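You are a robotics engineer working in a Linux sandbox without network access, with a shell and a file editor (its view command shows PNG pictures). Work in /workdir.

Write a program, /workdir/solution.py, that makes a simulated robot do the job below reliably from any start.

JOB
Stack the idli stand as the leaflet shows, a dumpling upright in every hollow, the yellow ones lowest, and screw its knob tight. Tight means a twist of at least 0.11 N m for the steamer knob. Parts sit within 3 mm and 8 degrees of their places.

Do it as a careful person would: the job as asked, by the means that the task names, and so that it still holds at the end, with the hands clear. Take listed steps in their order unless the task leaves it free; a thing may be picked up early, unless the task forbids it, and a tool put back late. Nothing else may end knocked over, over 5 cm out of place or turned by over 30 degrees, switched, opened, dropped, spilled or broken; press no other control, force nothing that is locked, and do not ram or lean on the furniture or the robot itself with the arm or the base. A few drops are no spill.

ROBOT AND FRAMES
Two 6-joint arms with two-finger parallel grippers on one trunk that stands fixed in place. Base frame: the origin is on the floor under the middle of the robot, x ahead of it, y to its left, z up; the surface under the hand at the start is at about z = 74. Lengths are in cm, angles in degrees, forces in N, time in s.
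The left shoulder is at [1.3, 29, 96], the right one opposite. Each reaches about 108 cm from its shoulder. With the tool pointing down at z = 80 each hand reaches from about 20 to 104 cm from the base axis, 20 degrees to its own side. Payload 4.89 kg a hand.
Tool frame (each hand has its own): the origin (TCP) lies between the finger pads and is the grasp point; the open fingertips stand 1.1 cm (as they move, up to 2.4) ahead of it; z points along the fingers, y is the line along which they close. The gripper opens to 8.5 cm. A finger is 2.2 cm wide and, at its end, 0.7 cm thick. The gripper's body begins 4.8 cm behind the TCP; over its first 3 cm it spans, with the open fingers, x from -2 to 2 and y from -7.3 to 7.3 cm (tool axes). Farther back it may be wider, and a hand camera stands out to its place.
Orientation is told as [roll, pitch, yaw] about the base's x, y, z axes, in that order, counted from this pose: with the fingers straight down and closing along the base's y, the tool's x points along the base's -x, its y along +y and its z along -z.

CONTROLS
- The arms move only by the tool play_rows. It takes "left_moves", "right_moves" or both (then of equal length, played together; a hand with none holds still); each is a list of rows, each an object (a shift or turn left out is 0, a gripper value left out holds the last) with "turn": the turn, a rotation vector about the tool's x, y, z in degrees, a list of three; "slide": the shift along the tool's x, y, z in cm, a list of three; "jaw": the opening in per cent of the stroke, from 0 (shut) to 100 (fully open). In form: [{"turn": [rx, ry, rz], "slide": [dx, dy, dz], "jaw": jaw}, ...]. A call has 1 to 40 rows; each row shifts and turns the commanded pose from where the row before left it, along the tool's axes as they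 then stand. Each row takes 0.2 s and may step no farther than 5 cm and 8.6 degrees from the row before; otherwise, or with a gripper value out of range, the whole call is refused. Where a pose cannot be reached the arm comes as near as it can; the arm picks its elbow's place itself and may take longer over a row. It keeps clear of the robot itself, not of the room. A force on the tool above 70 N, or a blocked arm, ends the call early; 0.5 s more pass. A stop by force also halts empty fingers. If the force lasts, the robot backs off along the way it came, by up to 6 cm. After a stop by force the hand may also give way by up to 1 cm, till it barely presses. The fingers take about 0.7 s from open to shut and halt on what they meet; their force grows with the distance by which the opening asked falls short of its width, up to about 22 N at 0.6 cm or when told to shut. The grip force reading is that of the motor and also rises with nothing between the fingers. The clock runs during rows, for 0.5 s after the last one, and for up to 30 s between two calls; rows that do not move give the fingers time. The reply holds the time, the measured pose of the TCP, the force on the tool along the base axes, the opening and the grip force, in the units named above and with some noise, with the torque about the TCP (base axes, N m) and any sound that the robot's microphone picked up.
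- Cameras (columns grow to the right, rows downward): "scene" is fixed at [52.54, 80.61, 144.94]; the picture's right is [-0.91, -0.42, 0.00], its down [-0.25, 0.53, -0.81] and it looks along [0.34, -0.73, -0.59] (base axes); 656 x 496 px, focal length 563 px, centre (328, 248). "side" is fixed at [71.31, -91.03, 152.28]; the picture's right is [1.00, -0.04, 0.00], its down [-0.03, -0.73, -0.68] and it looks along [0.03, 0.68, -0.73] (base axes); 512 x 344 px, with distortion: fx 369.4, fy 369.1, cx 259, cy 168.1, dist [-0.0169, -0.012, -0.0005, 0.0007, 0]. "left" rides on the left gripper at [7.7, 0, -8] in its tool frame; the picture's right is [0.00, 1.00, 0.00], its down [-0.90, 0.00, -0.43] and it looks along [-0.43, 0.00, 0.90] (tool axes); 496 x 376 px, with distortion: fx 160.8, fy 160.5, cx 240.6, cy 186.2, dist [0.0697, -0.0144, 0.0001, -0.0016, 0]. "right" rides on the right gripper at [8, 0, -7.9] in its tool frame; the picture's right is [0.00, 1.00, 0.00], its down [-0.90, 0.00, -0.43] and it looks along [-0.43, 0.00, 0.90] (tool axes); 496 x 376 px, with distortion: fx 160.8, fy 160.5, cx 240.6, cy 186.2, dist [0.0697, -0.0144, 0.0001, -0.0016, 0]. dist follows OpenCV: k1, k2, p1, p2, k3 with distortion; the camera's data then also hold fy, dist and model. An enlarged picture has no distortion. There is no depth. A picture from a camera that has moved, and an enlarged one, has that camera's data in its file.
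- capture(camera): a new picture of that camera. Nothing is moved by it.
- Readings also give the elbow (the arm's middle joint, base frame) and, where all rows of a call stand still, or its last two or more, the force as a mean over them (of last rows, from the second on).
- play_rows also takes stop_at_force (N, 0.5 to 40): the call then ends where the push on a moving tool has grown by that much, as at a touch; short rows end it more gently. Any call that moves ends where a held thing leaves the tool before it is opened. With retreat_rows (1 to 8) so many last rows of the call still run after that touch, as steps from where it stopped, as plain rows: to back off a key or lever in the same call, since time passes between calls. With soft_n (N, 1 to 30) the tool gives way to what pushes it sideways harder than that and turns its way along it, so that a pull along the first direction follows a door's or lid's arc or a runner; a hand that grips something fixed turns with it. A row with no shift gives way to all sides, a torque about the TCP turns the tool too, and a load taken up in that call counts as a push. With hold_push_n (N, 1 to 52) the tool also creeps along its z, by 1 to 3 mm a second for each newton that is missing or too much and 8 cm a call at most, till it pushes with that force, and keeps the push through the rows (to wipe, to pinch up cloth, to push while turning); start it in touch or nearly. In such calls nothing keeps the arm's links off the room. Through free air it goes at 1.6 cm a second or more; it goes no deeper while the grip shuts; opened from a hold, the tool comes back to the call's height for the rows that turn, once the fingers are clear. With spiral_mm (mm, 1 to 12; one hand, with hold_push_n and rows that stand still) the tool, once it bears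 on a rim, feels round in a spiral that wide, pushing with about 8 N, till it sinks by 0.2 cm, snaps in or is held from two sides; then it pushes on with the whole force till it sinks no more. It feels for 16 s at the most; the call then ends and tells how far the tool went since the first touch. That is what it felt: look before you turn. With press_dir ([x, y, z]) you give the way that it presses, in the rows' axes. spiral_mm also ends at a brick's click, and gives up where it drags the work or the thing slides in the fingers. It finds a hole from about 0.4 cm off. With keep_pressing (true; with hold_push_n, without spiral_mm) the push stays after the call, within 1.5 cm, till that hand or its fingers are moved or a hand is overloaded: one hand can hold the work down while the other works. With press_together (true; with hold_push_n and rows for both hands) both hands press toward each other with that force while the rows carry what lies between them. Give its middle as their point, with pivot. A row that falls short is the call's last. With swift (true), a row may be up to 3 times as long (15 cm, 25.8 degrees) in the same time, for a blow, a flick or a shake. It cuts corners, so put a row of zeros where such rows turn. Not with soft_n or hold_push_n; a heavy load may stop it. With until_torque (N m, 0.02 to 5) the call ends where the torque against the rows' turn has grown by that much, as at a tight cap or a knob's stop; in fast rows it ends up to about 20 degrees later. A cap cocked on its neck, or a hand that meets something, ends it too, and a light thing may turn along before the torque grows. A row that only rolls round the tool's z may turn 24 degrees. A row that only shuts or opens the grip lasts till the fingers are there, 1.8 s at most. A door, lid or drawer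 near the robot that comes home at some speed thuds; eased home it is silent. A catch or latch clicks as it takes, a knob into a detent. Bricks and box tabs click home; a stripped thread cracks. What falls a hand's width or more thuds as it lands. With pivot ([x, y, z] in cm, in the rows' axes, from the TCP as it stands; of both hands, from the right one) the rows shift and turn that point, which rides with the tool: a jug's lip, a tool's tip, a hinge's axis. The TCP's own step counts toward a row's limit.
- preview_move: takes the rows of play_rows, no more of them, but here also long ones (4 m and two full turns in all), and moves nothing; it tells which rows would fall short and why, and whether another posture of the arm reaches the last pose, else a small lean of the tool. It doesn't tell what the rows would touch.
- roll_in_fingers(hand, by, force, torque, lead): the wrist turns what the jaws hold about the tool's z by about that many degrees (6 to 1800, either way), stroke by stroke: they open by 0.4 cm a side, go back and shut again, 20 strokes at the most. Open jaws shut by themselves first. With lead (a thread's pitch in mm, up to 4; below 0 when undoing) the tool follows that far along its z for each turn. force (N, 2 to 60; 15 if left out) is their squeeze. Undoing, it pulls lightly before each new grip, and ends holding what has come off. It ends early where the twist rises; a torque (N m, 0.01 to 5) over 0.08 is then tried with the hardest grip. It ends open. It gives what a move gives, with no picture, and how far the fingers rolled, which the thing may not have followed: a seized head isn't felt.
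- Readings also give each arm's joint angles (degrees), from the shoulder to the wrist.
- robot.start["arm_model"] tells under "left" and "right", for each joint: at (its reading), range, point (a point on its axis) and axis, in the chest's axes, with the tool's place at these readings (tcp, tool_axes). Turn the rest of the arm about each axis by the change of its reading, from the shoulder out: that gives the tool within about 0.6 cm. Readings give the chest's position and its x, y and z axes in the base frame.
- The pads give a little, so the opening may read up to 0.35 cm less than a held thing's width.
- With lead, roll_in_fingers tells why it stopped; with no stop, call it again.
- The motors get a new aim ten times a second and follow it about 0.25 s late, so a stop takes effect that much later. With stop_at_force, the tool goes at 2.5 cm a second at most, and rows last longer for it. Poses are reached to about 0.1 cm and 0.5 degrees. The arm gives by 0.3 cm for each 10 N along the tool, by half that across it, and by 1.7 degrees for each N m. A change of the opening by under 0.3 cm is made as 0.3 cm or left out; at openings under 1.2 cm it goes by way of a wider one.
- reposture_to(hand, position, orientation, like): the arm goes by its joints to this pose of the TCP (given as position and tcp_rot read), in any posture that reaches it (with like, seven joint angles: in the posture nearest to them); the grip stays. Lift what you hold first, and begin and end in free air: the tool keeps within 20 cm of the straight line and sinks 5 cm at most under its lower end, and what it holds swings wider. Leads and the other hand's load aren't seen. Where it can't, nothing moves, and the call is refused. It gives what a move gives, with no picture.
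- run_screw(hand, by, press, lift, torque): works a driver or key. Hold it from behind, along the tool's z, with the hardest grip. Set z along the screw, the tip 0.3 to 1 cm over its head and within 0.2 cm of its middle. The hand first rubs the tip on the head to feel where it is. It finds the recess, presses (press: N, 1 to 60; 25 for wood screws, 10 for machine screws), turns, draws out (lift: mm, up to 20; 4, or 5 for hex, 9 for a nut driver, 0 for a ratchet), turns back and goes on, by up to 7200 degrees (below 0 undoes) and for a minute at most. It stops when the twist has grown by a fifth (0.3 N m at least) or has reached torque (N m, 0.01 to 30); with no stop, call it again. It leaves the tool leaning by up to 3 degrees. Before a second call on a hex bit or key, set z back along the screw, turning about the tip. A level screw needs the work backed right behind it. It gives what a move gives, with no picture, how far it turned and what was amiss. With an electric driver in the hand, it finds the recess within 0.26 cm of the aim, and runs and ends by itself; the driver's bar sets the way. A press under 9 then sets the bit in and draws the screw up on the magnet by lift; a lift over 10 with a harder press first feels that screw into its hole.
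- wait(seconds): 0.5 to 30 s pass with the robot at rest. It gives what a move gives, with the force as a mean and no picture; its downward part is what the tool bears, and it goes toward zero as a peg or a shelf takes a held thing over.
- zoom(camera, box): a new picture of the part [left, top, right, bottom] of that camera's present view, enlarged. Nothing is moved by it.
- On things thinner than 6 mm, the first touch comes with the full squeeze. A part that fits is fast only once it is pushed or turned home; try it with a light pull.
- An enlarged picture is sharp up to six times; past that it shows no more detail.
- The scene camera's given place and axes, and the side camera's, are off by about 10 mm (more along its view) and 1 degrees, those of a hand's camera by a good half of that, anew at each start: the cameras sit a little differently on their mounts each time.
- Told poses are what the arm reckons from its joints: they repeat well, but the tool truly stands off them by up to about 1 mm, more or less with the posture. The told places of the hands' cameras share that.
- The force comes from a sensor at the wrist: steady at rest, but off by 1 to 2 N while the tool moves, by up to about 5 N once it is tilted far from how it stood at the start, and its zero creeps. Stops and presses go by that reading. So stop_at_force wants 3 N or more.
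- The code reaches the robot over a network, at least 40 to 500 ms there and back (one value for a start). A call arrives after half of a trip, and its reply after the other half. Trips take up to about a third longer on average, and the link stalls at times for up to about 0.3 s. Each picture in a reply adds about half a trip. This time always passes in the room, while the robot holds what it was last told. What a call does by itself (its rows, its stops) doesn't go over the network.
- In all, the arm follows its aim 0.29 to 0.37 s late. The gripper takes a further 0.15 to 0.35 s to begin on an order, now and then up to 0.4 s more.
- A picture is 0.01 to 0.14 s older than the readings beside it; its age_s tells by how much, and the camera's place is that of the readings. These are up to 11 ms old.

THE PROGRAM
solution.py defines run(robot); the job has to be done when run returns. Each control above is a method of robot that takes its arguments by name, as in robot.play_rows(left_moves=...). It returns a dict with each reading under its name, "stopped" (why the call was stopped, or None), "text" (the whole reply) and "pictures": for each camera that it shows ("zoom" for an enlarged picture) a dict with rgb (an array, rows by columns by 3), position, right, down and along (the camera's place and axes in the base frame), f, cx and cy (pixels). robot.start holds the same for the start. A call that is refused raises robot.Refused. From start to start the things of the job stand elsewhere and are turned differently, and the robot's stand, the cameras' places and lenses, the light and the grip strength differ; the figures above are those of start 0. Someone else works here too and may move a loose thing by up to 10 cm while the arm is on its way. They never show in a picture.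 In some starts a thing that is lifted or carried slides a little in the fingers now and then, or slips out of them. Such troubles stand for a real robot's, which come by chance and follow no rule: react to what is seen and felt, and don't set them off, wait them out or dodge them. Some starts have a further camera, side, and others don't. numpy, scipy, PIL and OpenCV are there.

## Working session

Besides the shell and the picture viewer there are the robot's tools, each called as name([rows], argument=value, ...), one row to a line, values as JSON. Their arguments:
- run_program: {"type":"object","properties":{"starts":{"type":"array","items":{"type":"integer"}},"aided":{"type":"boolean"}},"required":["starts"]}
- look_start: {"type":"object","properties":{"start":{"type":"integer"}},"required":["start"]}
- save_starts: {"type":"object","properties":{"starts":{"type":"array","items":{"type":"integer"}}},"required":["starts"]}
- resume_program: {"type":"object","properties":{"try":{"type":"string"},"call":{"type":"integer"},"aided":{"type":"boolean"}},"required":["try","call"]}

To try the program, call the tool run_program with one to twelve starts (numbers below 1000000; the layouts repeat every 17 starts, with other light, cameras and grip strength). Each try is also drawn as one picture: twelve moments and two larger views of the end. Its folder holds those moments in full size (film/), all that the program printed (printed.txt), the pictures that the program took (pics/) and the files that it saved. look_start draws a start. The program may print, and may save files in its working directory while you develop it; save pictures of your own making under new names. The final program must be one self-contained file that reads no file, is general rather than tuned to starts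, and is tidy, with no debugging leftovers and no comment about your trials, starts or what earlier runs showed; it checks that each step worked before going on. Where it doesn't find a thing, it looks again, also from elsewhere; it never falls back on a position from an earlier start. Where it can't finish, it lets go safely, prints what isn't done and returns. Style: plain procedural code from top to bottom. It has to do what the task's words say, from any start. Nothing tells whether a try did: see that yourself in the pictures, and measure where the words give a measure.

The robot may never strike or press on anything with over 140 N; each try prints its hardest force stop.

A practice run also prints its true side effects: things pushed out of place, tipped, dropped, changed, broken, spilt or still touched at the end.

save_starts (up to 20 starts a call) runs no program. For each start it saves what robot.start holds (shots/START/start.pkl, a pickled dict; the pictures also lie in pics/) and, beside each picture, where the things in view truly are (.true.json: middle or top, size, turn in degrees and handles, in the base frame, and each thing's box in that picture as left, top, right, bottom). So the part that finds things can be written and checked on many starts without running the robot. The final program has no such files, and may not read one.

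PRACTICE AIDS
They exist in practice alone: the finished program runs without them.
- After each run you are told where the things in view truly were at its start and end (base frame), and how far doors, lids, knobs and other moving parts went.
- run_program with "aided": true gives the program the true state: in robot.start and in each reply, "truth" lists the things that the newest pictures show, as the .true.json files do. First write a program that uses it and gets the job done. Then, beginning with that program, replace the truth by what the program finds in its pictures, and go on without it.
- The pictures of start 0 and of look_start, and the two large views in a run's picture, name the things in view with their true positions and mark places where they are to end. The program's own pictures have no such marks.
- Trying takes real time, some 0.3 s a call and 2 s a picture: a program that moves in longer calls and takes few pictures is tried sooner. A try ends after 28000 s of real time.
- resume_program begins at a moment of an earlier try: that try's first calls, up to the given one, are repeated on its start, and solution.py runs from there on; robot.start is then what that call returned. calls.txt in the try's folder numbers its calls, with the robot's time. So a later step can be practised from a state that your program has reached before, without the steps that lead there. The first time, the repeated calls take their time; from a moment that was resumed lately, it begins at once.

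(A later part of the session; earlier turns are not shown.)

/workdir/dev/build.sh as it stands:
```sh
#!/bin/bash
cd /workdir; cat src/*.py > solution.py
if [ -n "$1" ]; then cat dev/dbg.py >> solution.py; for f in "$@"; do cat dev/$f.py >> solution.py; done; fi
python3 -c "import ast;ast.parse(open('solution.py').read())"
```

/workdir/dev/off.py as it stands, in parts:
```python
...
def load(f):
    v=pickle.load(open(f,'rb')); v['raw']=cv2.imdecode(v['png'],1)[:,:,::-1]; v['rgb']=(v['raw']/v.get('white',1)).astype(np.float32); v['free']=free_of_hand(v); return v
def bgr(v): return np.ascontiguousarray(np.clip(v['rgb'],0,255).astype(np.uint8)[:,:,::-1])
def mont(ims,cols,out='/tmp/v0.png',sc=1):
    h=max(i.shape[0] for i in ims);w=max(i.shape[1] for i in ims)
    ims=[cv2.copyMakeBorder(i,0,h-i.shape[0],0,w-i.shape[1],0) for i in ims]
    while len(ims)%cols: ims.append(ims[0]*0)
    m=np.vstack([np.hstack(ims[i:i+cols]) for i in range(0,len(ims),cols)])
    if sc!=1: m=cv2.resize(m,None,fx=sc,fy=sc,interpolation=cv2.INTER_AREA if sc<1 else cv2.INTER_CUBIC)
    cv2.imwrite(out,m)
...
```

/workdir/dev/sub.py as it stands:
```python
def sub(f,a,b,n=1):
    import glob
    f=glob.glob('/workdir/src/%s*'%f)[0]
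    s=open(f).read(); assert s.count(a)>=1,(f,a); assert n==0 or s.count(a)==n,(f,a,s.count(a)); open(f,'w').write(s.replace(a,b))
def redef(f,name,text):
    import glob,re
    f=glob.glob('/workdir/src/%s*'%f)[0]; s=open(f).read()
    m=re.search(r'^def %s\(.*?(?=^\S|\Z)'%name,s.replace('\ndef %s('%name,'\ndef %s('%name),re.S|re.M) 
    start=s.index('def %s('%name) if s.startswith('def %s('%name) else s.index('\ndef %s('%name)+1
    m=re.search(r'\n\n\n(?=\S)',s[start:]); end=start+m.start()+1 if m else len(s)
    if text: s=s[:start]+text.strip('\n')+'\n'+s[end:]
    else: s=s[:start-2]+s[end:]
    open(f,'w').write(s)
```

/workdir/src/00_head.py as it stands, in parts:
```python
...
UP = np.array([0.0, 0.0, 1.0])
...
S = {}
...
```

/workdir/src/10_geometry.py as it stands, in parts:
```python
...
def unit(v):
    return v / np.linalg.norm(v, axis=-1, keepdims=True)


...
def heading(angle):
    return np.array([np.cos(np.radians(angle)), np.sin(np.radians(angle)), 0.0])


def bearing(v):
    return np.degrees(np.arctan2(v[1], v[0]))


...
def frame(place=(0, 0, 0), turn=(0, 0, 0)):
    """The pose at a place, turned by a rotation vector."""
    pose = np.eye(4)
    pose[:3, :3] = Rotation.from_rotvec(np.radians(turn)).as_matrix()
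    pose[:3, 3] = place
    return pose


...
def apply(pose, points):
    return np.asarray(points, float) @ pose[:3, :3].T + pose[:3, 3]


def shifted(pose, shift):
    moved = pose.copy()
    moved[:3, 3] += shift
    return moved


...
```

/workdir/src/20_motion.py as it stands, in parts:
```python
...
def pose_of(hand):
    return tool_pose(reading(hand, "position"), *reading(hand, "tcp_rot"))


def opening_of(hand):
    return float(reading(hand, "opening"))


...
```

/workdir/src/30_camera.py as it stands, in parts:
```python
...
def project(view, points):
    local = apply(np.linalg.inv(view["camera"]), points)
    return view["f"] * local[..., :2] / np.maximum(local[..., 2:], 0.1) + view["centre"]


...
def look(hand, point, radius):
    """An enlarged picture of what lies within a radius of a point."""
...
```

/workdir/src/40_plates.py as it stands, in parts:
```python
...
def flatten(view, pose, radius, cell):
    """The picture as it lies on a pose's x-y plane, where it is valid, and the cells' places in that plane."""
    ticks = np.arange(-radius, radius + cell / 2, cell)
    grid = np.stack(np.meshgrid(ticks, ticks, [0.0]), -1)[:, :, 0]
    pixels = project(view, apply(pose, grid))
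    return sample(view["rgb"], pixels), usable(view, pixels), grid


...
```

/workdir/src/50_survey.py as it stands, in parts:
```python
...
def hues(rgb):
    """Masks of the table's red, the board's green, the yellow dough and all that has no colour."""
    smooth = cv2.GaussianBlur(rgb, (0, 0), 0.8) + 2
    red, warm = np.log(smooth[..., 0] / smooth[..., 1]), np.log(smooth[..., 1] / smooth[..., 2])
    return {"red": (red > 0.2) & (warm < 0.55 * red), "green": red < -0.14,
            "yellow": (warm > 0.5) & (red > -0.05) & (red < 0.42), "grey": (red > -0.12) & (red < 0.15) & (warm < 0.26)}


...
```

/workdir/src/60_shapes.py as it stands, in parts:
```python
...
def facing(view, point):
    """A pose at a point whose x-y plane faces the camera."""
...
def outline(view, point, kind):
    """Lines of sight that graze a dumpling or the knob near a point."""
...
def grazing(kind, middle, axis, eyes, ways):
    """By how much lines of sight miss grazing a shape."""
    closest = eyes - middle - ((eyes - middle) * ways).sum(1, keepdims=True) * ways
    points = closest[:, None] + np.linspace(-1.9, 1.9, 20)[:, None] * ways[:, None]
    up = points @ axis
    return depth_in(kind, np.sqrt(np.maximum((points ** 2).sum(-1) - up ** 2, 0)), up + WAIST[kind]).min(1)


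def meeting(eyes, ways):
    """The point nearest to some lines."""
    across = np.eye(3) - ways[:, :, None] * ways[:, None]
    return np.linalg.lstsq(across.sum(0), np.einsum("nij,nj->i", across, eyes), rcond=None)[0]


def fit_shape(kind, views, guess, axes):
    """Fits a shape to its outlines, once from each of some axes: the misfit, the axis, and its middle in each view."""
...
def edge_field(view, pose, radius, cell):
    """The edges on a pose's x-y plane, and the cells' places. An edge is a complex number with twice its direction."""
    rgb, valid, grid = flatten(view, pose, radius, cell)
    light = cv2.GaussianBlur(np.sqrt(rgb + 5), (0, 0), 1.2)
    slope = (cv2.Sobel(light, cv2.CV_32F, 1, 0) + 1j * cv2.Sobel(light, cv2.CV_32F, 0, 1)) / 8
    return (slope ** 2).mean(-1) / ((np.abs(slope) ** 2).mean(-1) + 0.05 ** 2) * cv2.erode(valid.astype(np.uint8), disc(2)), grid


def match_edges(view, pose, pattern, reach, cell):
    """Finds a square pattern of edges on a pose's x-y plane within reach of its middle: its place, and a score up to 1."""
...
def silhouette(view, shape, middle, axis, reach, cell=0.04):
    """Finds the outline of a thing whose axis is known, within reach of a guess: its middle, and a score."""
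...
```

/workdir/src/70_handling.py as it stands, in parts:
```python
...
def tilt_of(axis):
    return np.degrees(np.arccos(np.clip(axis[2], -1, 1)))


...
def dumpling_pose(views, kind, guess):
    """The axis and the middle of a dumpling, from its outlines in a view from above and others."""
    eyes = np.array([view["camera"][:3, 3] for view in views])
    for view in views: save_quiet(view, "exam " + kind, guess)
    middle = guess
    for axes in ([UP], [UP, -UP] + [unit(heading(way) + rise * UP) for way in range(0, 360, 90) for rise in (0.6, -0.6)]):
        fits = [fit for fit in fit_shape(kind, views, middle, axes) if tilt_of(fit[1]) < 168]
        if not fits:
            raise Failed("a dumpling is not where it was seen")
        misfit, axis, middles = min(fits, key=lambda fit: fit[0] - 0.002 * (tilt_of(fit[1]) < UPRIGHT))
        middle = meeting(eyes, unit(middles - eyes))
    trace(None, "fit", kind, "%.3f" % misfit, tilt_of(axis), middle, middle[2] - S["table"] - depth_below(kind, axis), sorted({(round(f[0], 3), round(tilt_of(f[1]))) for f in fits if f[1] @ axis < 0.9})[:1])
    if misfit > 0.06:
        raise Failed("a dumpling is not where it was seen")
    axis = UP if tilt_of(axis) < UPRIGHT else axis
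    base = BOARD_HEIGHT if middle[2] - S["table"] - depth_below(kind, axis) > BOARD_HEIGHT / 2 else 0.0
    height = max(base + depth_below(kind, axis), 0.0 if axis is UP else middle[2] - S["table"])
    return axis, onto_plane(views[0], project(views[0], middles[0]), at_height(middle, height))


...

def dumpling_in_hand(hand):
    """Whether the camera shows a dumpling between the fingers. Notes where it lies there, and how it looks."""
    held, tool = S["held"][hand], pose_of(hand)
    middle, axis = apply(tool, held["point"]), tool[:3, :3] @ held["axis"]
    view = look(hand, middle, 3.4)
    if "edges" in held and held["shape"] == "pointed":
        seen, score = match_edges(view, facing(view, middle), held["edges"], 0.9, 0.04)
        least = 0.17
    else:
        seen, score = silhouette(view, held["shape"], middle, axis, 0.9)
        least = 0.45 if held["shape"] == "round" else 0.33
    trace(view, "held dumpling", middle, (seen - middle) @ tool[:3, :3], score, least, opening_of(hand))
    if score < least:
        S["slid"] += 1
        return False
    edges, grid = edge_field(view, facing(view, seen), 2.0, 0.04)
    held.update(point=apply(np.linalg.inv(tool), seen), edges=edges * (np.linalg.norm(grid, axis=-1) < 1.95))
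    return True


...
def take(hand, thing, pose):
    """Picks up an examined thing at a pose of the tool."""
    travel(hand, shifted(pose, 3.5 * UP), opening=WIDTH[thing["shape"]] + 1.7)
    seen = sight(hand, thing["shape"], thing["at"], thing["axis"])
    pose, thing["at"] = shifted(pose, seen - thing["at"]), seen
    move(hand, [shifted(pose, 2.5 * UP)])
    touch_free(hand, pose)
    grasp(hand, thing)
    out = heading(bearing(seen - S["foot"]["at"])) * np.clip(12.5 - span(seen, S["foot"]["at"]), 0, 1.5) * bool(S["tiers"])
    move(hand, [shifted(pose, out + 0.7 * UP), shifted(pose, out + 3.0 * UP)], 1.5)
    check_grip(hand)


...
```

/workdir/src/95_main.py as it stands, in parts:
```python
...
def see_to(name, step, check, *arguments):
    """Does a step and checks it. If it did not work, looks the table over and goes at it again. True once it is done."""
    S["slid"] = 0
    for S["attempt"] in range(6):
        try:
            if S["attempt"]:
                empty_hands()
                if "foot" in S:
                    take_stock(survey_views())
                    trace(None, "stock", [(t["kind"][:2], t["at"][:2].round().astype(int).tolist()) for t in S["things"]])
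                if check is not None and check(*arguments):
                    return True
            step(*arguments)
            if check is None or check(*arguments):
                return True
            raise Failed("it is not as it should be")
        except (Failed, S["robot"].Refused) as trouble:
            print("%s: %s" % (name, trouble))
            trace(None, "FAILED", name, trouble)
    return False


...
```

View /tmp/v0.png

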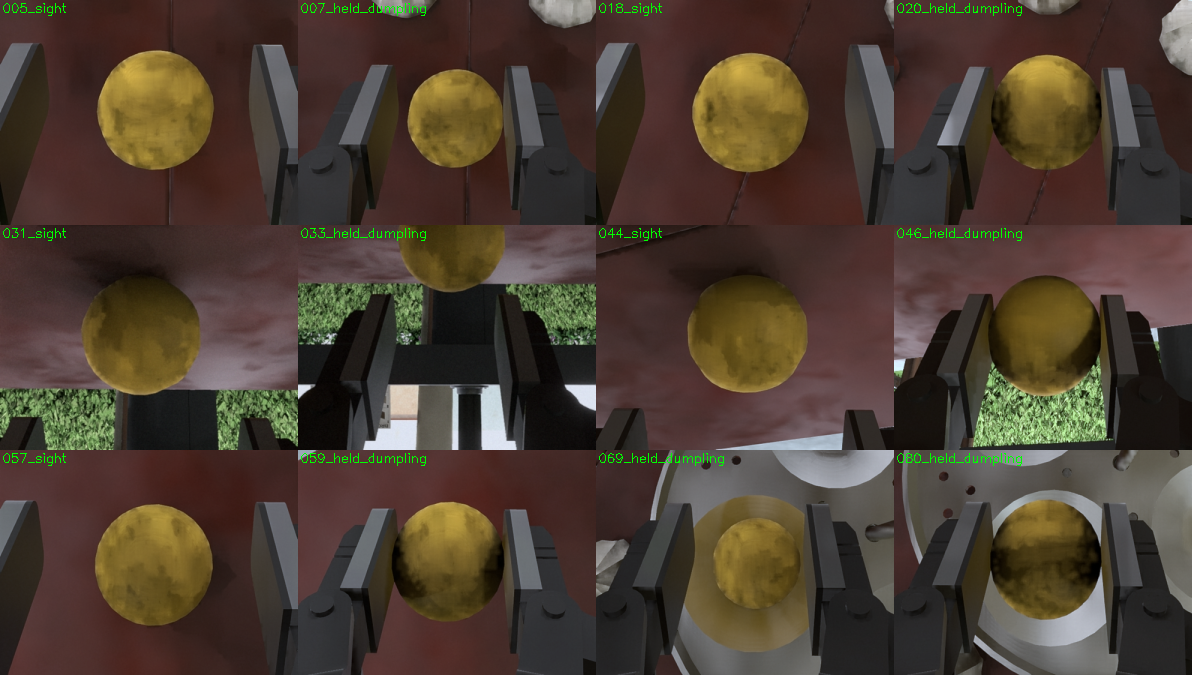

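```bash
cd /workdir; cat > /tmp/h1.py <<'EOF'
exec(open('/workdir/dev/off.py').read())
fs=sorted(glob.glob('/workdir/runs/03[3-7]_*/v*_held_dumpling.pkl'))
print(len(fs))
def cover(view,middle,shape,R):
    rgb,valid,grid=flatten(view,facing(view,middle),2.6,0.05)
    smooth=cv2.GaussianBlur(rgb,(0,0),0.8)+2
    red,warm=np.log(smooth[...,0]/smooth[...,1]),np.log(smooth[...,1]/smooth[...,2])
    own=((warm>0.75)&(red>-0.05)&(red<0.42)) if shape=='round' else hues(rgb)['grey']
    t=np.arange(-34,35)*0.05; ring=(np.abs(np.hypot(t,t[:,None])-R)<0.05).astype(np.float32)
    a=cv2.filter2D((own&valid).astype(np.float32),-1,ring)/np.maximum(cv2.filter2D(valid.astype(np.float32),-1,ring),0.5*ring.sum())
    return a[np.linalg.norm(grid,axis=-1)<0.9].max()
rows=[]
for f in fs:
    v=load(f); a=v['args']
    if len(a)<3 or np.ndim(a[0])!=1: continue
    y=hues(v['rgb'])['yellow']; c=project(v,a[0]).astype(int)
    log=open(os.path.dirname(f)+'/log.txt').read().split('\n'); n=int(os.path.basename(f)[1:4])
    shape=[l.split()[4] for l in log if len(l.split())>4 and l.split()[3]=='fit' and int(l.split()[0])<n]
    shape=shape[-1] if shape else 'round'
    rows.append((shape,round(float(cover(v,a[0],shape,1.42)),2),round(float(cover(v,a[0],shape,1.6)),2),round(a[2],2),round(a[0][2]-74,1),f[14:-18]))
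for r in sorted(rows):
    if r[2]<0.97 or r[3]<0.4: print(r)
print(len(rows))
EOF
python3 /tmp/h1.py
```

```text
74
('pointed', 0.98, 0.91, 0.44, np.float64(4.3), '035_start34/v208')
('pointed', 0.99, 0.86, 0.49, np.float64(4.3), '035_start34/v336')
('pointed', 0.99, 0.86, 0.52, np.float64(4.3), '035_start34/v371')
('pointed', 1.0, 0.79, 0.51, np.float64(4.2), '035_start34/v254')
('pointed', 1.0, 0.83, 0.54, np.float64(4.2), '035_start34/v217')
('pointed', 1.0, 0.84, 0.5, np.float64(4.3), '035_start34/v240')
('pointed', 1.0, 0.84, 0.53, np.float64(4.1), '035_start34/v357')
('pointed', 1.0, 0.86, 0.51, np.float64(4.2), '035_start34/v278')
('pointed', 1.0, 0.92, 0.42, np.float64(4.2), '035_start34/v231')
('pointed', 1.0, 0.92, 0.5, np.float64(4.4), '035_start34/v385')
('pointed', 1.0, 0.93, 0.52, np.float64(4.2), '035_start34/v399')
('pointed', 1.0, 1.0, 0.26, np.float64(12.9), '035_start34/v281')
('pointed', 1.0, 1.0, 0.3, np.float64(17.6), '035_start34/v402')
('pointed', 1.0, 1.0, 0.31, np.float64(12.9), '035_start34/v220')
('pointed', 1.0, 1.0, 0.32, np.float64(12.9), '035_start34/v257')
('pointed', 1.0, 1.0, 0.33, np.float64(12.9), '035_start34/v243')
('pointed', 1.0, 1.0, 0.33, np.float64(17.4), '035_start34/v388')
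('round', 0.3, 0.32, 0.12, np.float64(4.6), '037_start57/v033')
('round', 0.37, 0.37, 0.09, np.float64(4.5), '035_start57/v113')
('round', 0.5, 0.44, 0.3, np.float64(4.9), '035_start31/v084')
('round', 0.59, 0.51, 0.41, np.float64(8.1), '037_start57/v069')
('round', 0.59, 0.53, 0.27, np.float64(4.6), '035_start57/v087')
('round', 0.63, 0.52, 0.27, np.float64(4.6), '035_start57/v100')
('round', 0.63, 0.52, 0.27, np.float64(4.7), '037_start57/v007')
('round', 0.64, 0.51, 0.37, np.float64(5.3), '035_start34/v088')
('round', 0.65, 0.58, 0.61, np.float64(5.3), '035_start34/v101')
('round', 0.76, 0.67, 0.62, np.float64(8.2), '035_start53/v092')
('round', 0.79, 0.69, 0.61, np.float64(4.4), '035_start34/v127')
('round', 0.8, 0.78, 0.62, np.float64(4.3), '035_start34/v153')
('round', 0.81, 0.67, 0.58, np.float64(4.3), '035_start53/v128')
('round', 0.82, 0.65, 0.58, np.float64(4.3), '035_start53/v076')
('round', 0.82, 0.8, 0.63, np.float64(4.3), '035_start34/v140')
('round', 0.83, 0.75, 0.67, np.float64(8.3), '035_start34/v052')
('round', 0.85, 0.67, 0.59, np.float64(4.4), '035_start53/v102')
('round', 0.86, 0.72, 0.61, np.float64(4.4), '035_start31/v119')
('round', 0.87, 0.79, 0.62, np.float64(4.4), '035_start34/v166')
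('round', 0.88, 0.68, 0.56, np.float64(4.2), '035_start53/v167')
('round', 0.88, 0.69, 0.57, np.float64(4.4), '035_start53/v141')
('round', 0.88, 0.76, 0.63, np.float64(8.4), '035_start34/v169')
('round', 0.91, 0.68, 0.56, np.float64(4.3), '035_start53/v115')
('round', 0.91, 0.71, 0.59, np.float64(4.3), '035_start53/v056')
('round', 0.91, 0.77, 0.59, np.float64(4.3), '035_start31/v106')
('round', 0.91, 0.83, 0.59, np.float64(4.3), '035_start34/v075')
('round', 0.92, 0.74, 0.6, np.float64(4.3), '035_start31/v132')
('round', 0.92, 0.75, 0.57, np.float64(4.4), '035_start53/v154')
('round', 0.93, 0.83, 0.58, np.float64(4.2), '035_start53/v047')
('round', 0.94, 0.72, 0.54, np.float64(4.3), '035_start57/v134')
('round', 0.94, 0.79, 0.59, np.float64(4.3), '035_start34/v049')
('round', 0.94, 0.86, 0.58, np.float64(4.4), '035_start53/v089')
('round', 0.95, 0.86, 0.65, np.float64(8.2), '035_start31/v052')
('round', 0.97, 0.8, 0.58, np.float64(4.3), '035_start34/v114')
('round', 0.97, 0.92, 0.61, np.float64(4.3), '035_start34/v062')
('round', 0.99, 0.88, 0.63, np.float64(8.0), '037_start57/v080')
('round', 0.99, 0.9, 0.58, np.float64(4.4), '035_start31/v158')
('round', 0.99, 0.92, 0.58, np.float64(4.2), '037_start57/v059')
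('round', 0.99, 0.92, 0.62, np.float64(8.0), '035_start57/v159')
('round', 0.99, 0.95, 0.64, np.float64(8.2), '035_start57/v077')
('round', 1.0, 0.85, 0.64, np.float64(8.3), '035_start34/v078')
('round', 1.0, 0.88, 0.59, np.float64(4.4), '035_start31/v145')
('round', 1.0, 0.88, 0.63, np.float64(8.2), '035_start34/v117')
('round', 1.0, 0.91, 0.4, np.float64(4.8), '037_start57/v020')
('round', 1.0, 0.91, 0.57, np.float64(8.2), '037_start57/v062')
('round', 1.0, 0.92, 0.58, np.float64(8.2), '035_start57/v146')
('round', 1.0, 0.93, 0.54, np.float64(4.2), '035_start57/v143')
('round', 1.0, 0.94, 0.43, np.float64(4.6), '037_start57/v046')
('round', 1.0, 0.94, 0.55, np.float64(5.2), '035_start31/v075')
('round', 1.0, 0.94, 0.64, np.float64(8.3), '035_start31/v065')
74
```

```bash
cd /workdir; python3 - <<'EOF'
exec(open('/workdir/dev/off.py').read())
ims=[]
for f in ['035_start34/v101','035_start53/v092','035_start34/v088','035_start34/v127','035_start53/v128','035_start31/v084']:
    v=load(glob.glob('/workdir/runs/'+f+'*.pkl')[0]); im=cv2.resize(bgr(v),None,fx=.6,fy=.6); ims.append(im)
    c=project(v,v['args'][0]).astype(int); print(f,[v['rgb'][c[1],c[0]+d].round().astype(int).tolist() for d in (-80,-60,-30,0,30,60,80)])
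mont(ims,3)
EOF
```

```text
035_start34/v101 [[95, 78, 39], [155, 131, 61], [189, 161, 73], [194, 165, 75], [176, 148, 65], [126, 103, 49], [97, 80, 41]]
035_start53/v092 [[94, 77, 37], [150, 122, 52], [171, 139, 61], [176, 145, 64], [157, 128, 53], [94, 78, 35], [76, 64, 37]]
035_start34/v088 [[48, 105, 28], [65, 92, 19], [180, 151, 68], [182, 152, 70], [170, 142, 64], [176, 147, 65], [210, 178, 79]]
035_start34/v127 [[103, 86, 44], [151, 124, 58], [171, 144, 65], [176, 147, 66], [186, 156, 73], [157, 130, 62], [85, 70, 35]]
035_start53/v128 [[78, 66, 33], [141, 116, 52], [172, 142, 64], [199, 165, 73], [195, 162, 72], [157, 129, 62], [84, 68, 36]]
035_start31/v084 [[82, 65, 39], [170, 143, 61], [104, 81, 29], [98, 76, 24], [96, 75, 23], [135, 109, 43], [92, 61, 60]]
```

View /tmp/v0.png

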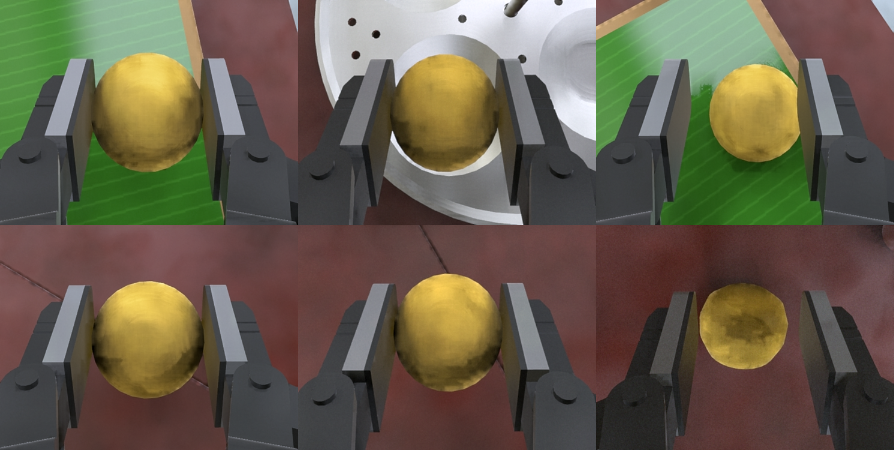

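```bash
cd /workdir; sed -i "s|own=((warm>0.75)|own=((warm>max(0.45,0.62*np.percentile(warm[np.linalg.norm(grid,axis=-1)<1.0],60)))|" /tmp/h1.py; sed -i "s/if r\[2\]<0.97 or r\[3\]<0.4/if r[1]<0.99/" /tmp/h1.py; python3 /tmp/h1.py; sed -i "s|own=((warm>max(0.45,0.62\*np.percentile(warm\[np.linalg.norm(grid,axis=-1)<1.0\],60)))|own=((warm>0.5)|" /tmp/h1.py;  python3 /tmp/h1.py
```

```text
74
('pointed', 0.98, 0.91, 0.44, np.float64(4.3), '035_start34/v208')
('round', 0.33, 0.34, 0.12, np.float64(4.6), '037_start57/v033')
('round', 0.39, 0.39, 0.09, np.float64(4.5), '035_start57/v113')
('round', 0.53, 0.46, 0.3, np.float64(4.9), '035_start31/v084')
('round', 0.85, 0.84, 0.41, np.float64(8.1), '037_start57/v069')
('round', 0.87, 0.57, 0.27, np.float64(4.7), '037_start57/v007')
('round', 0.89, 0.56, 0.27, np.float64(4.6), '035_start57/v100')
('round', 0.93, 0.54, 0.37, np.float64(5.3), '035_start34/v088')
74
74
('pointed', 0.98, 0.91, 0.44, np.float64(4.3), '035_start34/v208')
('round', 0.33, 0.34, 0.12, np.float64(4.6), '037_start57/v033')
('round', 0.39, 0.39, 0.09, np.float64(4.5), '035_start57/v113')
('round', 0.56, 0.47, 0.3, np.float64(4.9), '035_start31/v084')
('round', 0.93, 0.54, 0.37, np.float64(5.3), '035_start34/v088')
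('round', 0.94, 0.56, 0.27, np.float64(4.6), '035_start57/v100')
('round', 0.94, 0.57, 0.27, np.float64(4.7), '037_start57/v007')
('round', 0.94, 0.87, 0.41, np.float64(8.1), '037_start57/v069')
74
```

```bash
cd /workdir; cat > /tmp/h2.py <<'EOF'
exec(open('/workdir/dev/off.py').read())
ims=[]
for run,ns in [('037_start57',(27,28,29)),('037_start57',(40,41,42)),('036_start57',(10,11,12))]:
    V=[load(glob.glob('/workdir/runs/%s/v%03d*'%(run,n))[0]) for n in ns]; g=V[0]['args'][0]
    axes=[UP, -UP] + [unit(heading(way) + rise * UP) for way in range(0, 360, 45) for rise in (0.6,0, -0.6)]
    eyes=np.array([v['camera'][:3,3] for v in V])
    f=fit_shape('round',V,g,[UP])[0]; g=meeting(eyes,unit(f[2]-eyes))
    fits=fit_shape('round',V,g,axes)
    print(sorted({(round(x[0]*1000),round(tilt_of(x[1])),round(bearing(x[1]))) for x in fits})[:8])
    for v in V:
        im=bgr(v); w=outline(v,g,'round')
        for p in project(v,v['camera'][:3,3]+20*w): cv2.circle(im,tuple(p.astype(int)),1,(255,0,0),-1)
        ims.append(im[40:340,80:420])
mont(ims,3)
EOF
python3 /tmp/h2.py
```

```text
[(15, 106, -19), (25, 118, 8), (26, 64, -175), (26, 65, -174), (26, 65, -173), (26, 82, -19), (26, 82, -18), (26, 119, 1)]
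[(15, 106, -19), (26, 79, -19), (26, 82, -19), (26, 115, 8), (26, 118, 1), (27, 66, -176), (27, 75, 155), (27, 75, 156)]
[(26, 174, -67), (28, 10, 131), (28, 143, -94), (29, 42, -149), (29, 43, 133), (29, 44, -148), (29, 44, 143), (29, 44, 179)]
```

View /tmp/v0.png

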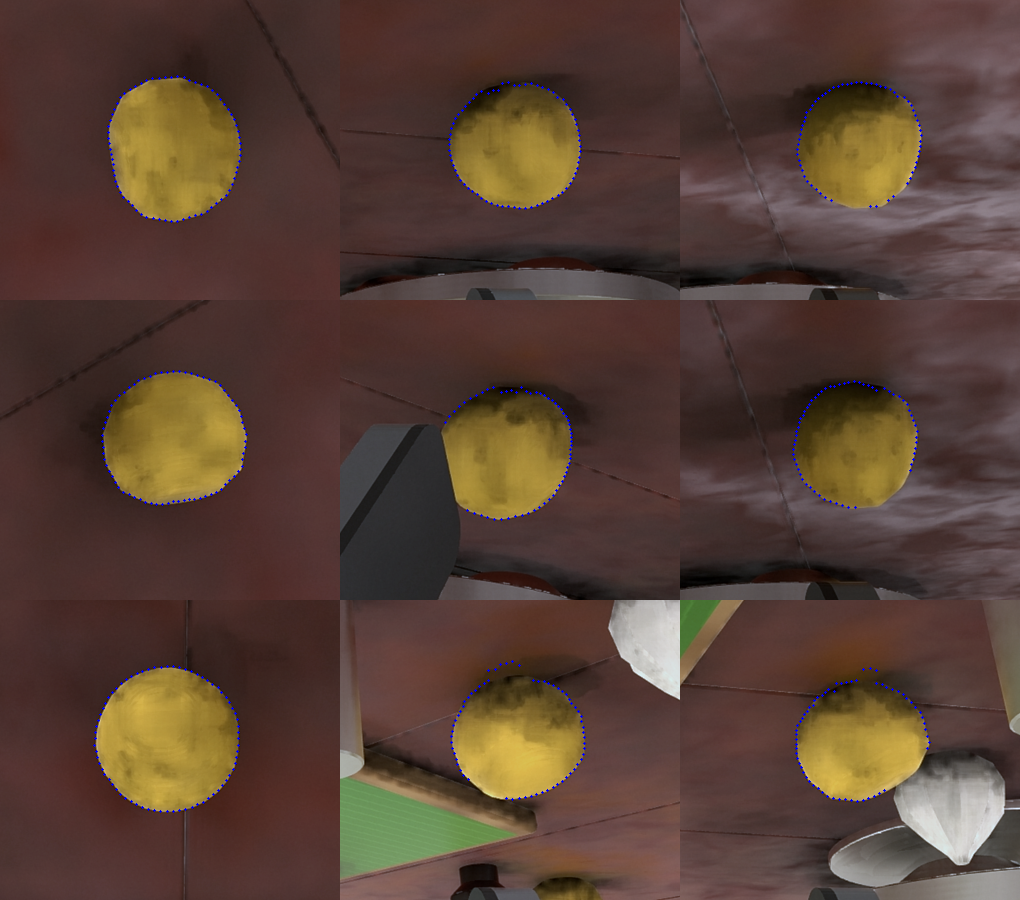

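```bash
cd /workdir; cat > /tmp/e.py <<'EOF'
exec(open('/workdir/dev/sub.py').read())
redef('60','fit_shape','''
def fit_shape(kind, views, guess, tries):
    """Fits a shape to its outlines, from upright and from so many likely axes: misfit, axis, its middle in each view."""
    ways = [outline(view, guess, kind) for view in views]
    if min(len(way) for way in ways) < 20:
        return []
    owner = np.concatenate([np.full(len(way), i) for i, way in enumerate(ways)])
    eyes, ways = np.array([view["camera"][:3, 3] for view in views])[owner], np.vstack(ways)
    planes = np.array([facing(view, guess) for view in views])
    outward = unit(np.einsum("nij,ni->nj", planes[owner, :3, :2], ways))
    slopes = (np.eye(len(views))[owner, :, None] * outward[:, None]).reshape(len(ways), -1)

    def middles(q):
        return planes[:, :3, 3] + np.einsum("nij,nj->ni", planes[:, :3, :2], q[3:].reshape(-1, 2))

    def errors(q):
        return np.append(grazing(kind, middles(q)[owner], unit(q[:3]), eyes, ways), np.linalg.norm(q[:3]) - 1)

    def rough_fit(axis):
        missed, weights = errors(np.append(axis, np.zeros(2 * len(views))))[:-1], np.ones(len(ways))
        for _ in range(4):
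            shifts = np.linalg.lstsq(slopes * weights[:, None], missed * weights, rcond=None)[0]
            weights = 1 / np.hypot(1, (missed - slopes @ shifts) / 0.04)
        return -np.log(weights).sum(), np.append(axis, shifts)

    starts = [rough_fit(UP)[1]]
    axes = [frame(turn=tilt * heading(way))[:3, 2] for tilt in range(16, 168, 10)
            for way in np.arange(0, 360, 10 / np.sin(np.radians(tilt)))] if tries else []
    for _, q in sorted(map(rough_fit, axes), key=lambda pair: pair[0]):
        if len(starts) <= tries and all(q[:3] @ other[:3] < 0.95 for other in starts):
            starts.append(q)
    fits = []
    for q in starts:
        fit = least_squares(errors, q, loss="cauchy", f_scale=0.03, max_nfev=15, xtol=1e-4)
        fits.append((np.sqrt(2 * fit.cost / len(ways)), unit(fit.x[:3]), middles(fit.x)))
    return fits
''')
sub('70','''    for axes in ([UP], [UP, -UP] + [unit(heading(way) + rise * UP) for way in range(0, 360, 90) for rise in (0.6, -0.6)]):
        fits = [fit for fit in fit_shape(kind, views, middle, axes) if''','''    for tries in (0, 0, 5):
        fits = [fit for fit in fit_shape(kind, views, middle, tries) if''')
redef('70','dumpling_in_hand','''
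def fullness(view, shape, middle):
    """How much of a circle that fits into a dumpling has the dough's colour, where that is most near a place."""
    rgb, valid, grid = flatten(view, facing(view, middle), 2.6, 0.05)
    ticks = np.arange(-1.5, 1.51, 0.05)
    circle = (np.abs(np.hypot(ticks, ticks[:, None]) - 1.42) < 0.05).astype(np.float32)
    dough, seen = (cv2.filter2D(mask.astype(np.float32), -1, circle / circle.sum())
                   for mask in (valid & hues(rgb)["yellow" if shape == "round" else "grey"], valid))
    return (dough / np.maximum(seen, 0.5))[np.linalg.norm(grid, axis=-1) < 0.9].max()


def dumpling_in_hand(hand):
    """Whether the camera shows a dumpling between the fingers. Notes where it lies there, and how it looks."""
    held, tool = S["held"][hand], pose_of(hand)
    middle, axis = apply(tool, held["point"]), tool[:3, :3] @ held["axis"]
    view = look(hand, middle, 3.4)
    if "edges" in held and held["shape"] == "pointed":
        seen, score = match_edges(view, facing(view, middle), held["edges"], 0.9, 0.04)
        there = score > 0.17
    else:
        seen, score = silhouette(view, held["shape"], middle, axis, 0.9)
        there = fullness(view, held["shape"], middle) > (0.8 if score > 0.5 else 0.96)
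    trace(view, "held dumpling", middle, (seen - middle) @ tool[:3, :3], score, fullness(view, held["shape"], middle), there, opening_of(hand))
    if not there:
        S["slid"] += 1
        return False
    edges, grid = edge_field(view, facing(view, seen), 2.0, 0.04)
    held.update(point=apply(np.linalg.inv(tool), seen), edges=edges * (np.linalg.norm(grid, axis=-1) < 1.95))
    return True
''')
sub('70','shifted(pose, out + 3.0 * UP)], 1.5)','shifted(pose, out + 5.0 * UP)], 1.2)')
EOF
python3 /tmp/e.py
cat > /tmp/b4.py <<'EOF'
exec(open('/workdir/dev/off.py').read())
import time
out=[]
def trace(v,n,*a): out.append(a)
t0=time.time(); n=0
for run in sorted(glob.glob('/workdir/runs/03[3-7]_*'))+sorted(glob.glob('/workdir/runs/02[0-9]_*')):
    fs=sorted(glob.glob(run+'/v*_exam_*.pkl')); groups=[]
    for f in fs:
        k=int(os.path.basename(f)[1:4])
        if groups and groups[-1][-1][0]==k-1: groups[-1].append((k,f))
        else: groups.append([(k,f)])
    log={int(l.split()[0]):l.split() for l in open(run+'/log.txt') if l.split() and l.split()[0].isdigit()} if groups else {}
    for g in groups:
        old=log.get(g[-1][0]+1)
        if not old or old[3]!='fit': continue
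        if float(old[6])<3 and float(old[5])<0.019 and g[0][0]%4: continue
        V=[load(f) for _,f in g]; n+=1
        try: dumpling_pose(V,old[4],V[0]['args'][0]); a=out[-1]
        except Failed as e: print(run[14:],g[0][0],'FAIL',old[4:7]); continue
        if a[2]>3 or float(old[6])>3 or float(a[1])>0.025: print(run[14:],g[0][0],old[4][:2],old[5],old[6],'->',a[1],'%.0f %.2f'%(a[2],a[4]),[(float(x),y) for x,y in a[5]])
print(n,time.time()-t0)
EOF
python3 /tmp/b4.py
```

```text
035_start31 69 ro 0.030 178.94 -> 0.018 5 0.87 [(0.02, 35)]
035_start31 78 ro 0.018 69.34 -> 0.016 71 0.00 [(0.027, 115)]
035_start31 91 ro 0.012 107.86 -> 0.013 107 -0.08 [(0.019, 77)]
035_start34 82 ro 0.023 6.70 -> 0.010 2 0.91 [(0.022, 167)]
035_start34 95 ro 0.022 7.61 -> 0.009 2 0.93 [(0.021, 166)]
035_start34 202 po 0.026 0.89 -> 0.026 1 -0.05 [(0.033, 57)]
035_start34 211 po 0.025 0.78 -> 0.026 0 -0.03 [(0.031, 36)]
035_start34 234 po 0.025 0.60 -> 0.026 1 -0.04 [(0.031, 35)]
035_start34 262 po 0.025 0.46 -> 0.026 0 -0.02 [(0.032, 132)]
035_start34 272 po 0.026 1.06 -> 0.026 0 0.02 [(0.03, 133)]
035_start34 330 po 0.027 1.04 -> 0.027 0 -0.04 [(0.03, 38)]
035_start34 351 po 0.024 0.75 -> 0.026 1 -0.06 [(0.03, 36)]
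035_start34 365 po 0.026 0.64 -> 0.026 1 -0.01 [(0.031, 38)]
035_start34 379 po 0.025 0.58 -> 0.026 0 -0.04 [(0.03, 133)]
035_start34 393 po 0.027 0.79 -> 0.027 0 -0.03 [(0.03, 38)]
035_start57 81 ro 0.018 156.59 -> 0.021 156 -0.23 [(0.029, 27)]
035_start57 94 ro 0.016 156.54 -> 0.019 156 -0.30 [(0.024, 139)]
035_start57 107 ro 0.019 156.90 -> 0.021 157 -0.28 [(0.026, 138)]
035_start57 120 ro 0.014 156.53 -> 0.019 156 -0.29 [(0.031, 13)]
035_start57 163 ro 0.015 156.49 -> 0.016 156 -0.15 [(0.027, 39)]
035_start57 171 ro 0.013 156.68 -> 0.016 157 -0.28 [(0.027, 14)]
035_start57 179 ro 0.014 156.80 -> 0.017 157 -0.22 [(0.028, 14)]
035_start57 187 ro 0.013 157.08 -> 0.016 157 -0.22 [(0.027, 16)]
035_start57 195 ro 0.016 156.93 -> 0.017 156 -0.15 [(0.027, 16)]
035_start57 203 ro 0.014 157.08 -> 0.017 157 -0.20 [(0.027, 16)]
036_start57 1 ro 0.017 155.73 -> 0.018 156 -0.22 [(0.029, 6)]
036_start57 10 ro 0.028 143.41 -> 0.022 156 -0.30 [(0.028, 10)]
036_start57 19 ro 0.020 157.14 -> 0.019 157 -0.30 [(0.028, 10)]
036_start57 28 ro 0.024 149.81 -> 0.022 157 -0.28 [(0.03, 14)]
037_start57 1 ro 0.020 156.26 -> 0.020 157 -0.23 [(0.028, 156)]
037_start57 14 ro 0.020 155.68 -> 0.021 155 -0.28 [(0.029, 40)]
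037_start57 27 ro 0.026 118.72 -> 0.016 106 -0.25 [(0.025, 116)]
037_start57 40 ro 0.026 79.32 -> 0.016 105 -0.18 [(0.026, 79)]
021_start34 58 ro 0.040 10.87 -> 0.040 6 -0.19 [(0.039, 38)]
021_start34 68 ro 0.039 34.41 -> 0.040 30 -0.27 [(0.041, 149)]
021_start34 79 ro 0.044 80.62 -> 0.043 74 -0.57 [(0.043, 107)]
021_start34 91 ro 0.045 92.56 -> 0.048 63 -0.76 [(0.048, 98)]
021_start34 106 ro 0.046 91.25 -> 0.048 157 -0.54 [(0.048, 25)]
021_start34 116 ro 0.045 91.21 -> 0.046 89 -0.51 [(0.046, 90)]
021_start34 131 ro 0.051 88.25 -> 0.052 90 -0.03 [(0.054, 94)]
022_start34 54 ro 0.038 92.82 -> 0.037 7 -0.21 [(0.036, 90)]
022_start34 74 ro 0.033 102.48 -> 0.033 3 -0.08 [(0.031, 76)]
022_start34 84 ro 0.031 102.86 -> 0.029 104 -0.44 [(0.033, 35)]
022_start34 97 ro 0.042 99.48 -> 0.041 102 -0.50 [(0.043, 81)]
022_start34 108 ro 0.040 99.85 -> 0.040 102 -0.48 [(0.043, 81)]
022_start34 116 ro 0.023 6.90 -> 0.012 0 0.89 [(0.024, 46)]
022_start34 151 ro 0.036 94.02 -> 0.035 94 -0.34 [(0.035, 92)]
022_start34 157 ro 0.041 100.09 -> 0.041 103 -0.51 [(0.043, 81)]
022_start34 170 ro 0.041 100.11 -> 0.043 104 -0.67 [(0.044, 80)]
022_start34 178 ro 0.036 94.87 -> 0.036 8 -0.10 [(0.035, 86)]
022_start34 184 ro 0.042 99.17 -> 0.041 102 -0.51 [(0.043, 81)]
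022_start40 78 ro 0.013 157.41 -> 0.015 157 -0.11 [(0.022, 156)]
022_start40 87 ro 0.023 59.60 -> 0.018 68 -0.10 [(0.024, 115)]
022_start40 96 ro 0.016 0.44 -> 0.016 3 -0.19 [(0.022, 166)]
022_start40 132 ro 0.021 0.32 -> 0.016 4 -0.22 [(0.024, 36)]
022_start40 205 po 0.026 0.81 -> 0.028 1 -0.16 [(0.032, 36)]
022_start40 219 po 0.025 0.90 -> 0.026 1 -0.07 [(0.031, 132)]
022_start40 237 po 0.031 0.09 -> 0.026 0 0.95 [(0.031, 36)]
022_start40 252 po 0.026 0.34 -> 0.026 1 -0.04 [(0.032, 35)]
022_start40 311 po 0.032 0.29 -> 0.028 0 1.00 [(0.033, 136)]
022_start40 326 po 0.026 0.85 -> 0.028 0 -0.17 [(0.033, 39)]
022_start40 343 po 0.025 0.42 -> 0.026 1 -0.07 [(0.031, 36)]
022_start40 357 po 0.025 0.83 -> 0.027 1 -0.09 [(0.031, 36)]
83 71.10241150856018
```

```bash
cd /workdir; sed -i 's/for S\["attempt"\] in range(6)/for S["attempt"] in range(10)/' src/95_main.py; dev/build.sh full; cat > dev/sum.sh <<'EOF'
#!/bin/bash
# usage: sum.sh RUNPREFIX
for d in /workdir/runs/$1_*; do echo "== $(basename $d) last: $(grep CHECKPOINT $d/log.txt | tail -1 | cut -d' ' -f2,3,5)"; grep FAILED $d/log.txt | cut -c1-170 | sed 's/FAILED //'; done
EOF
chmod +x dev/sum.sh
```

```text
(no output)
```

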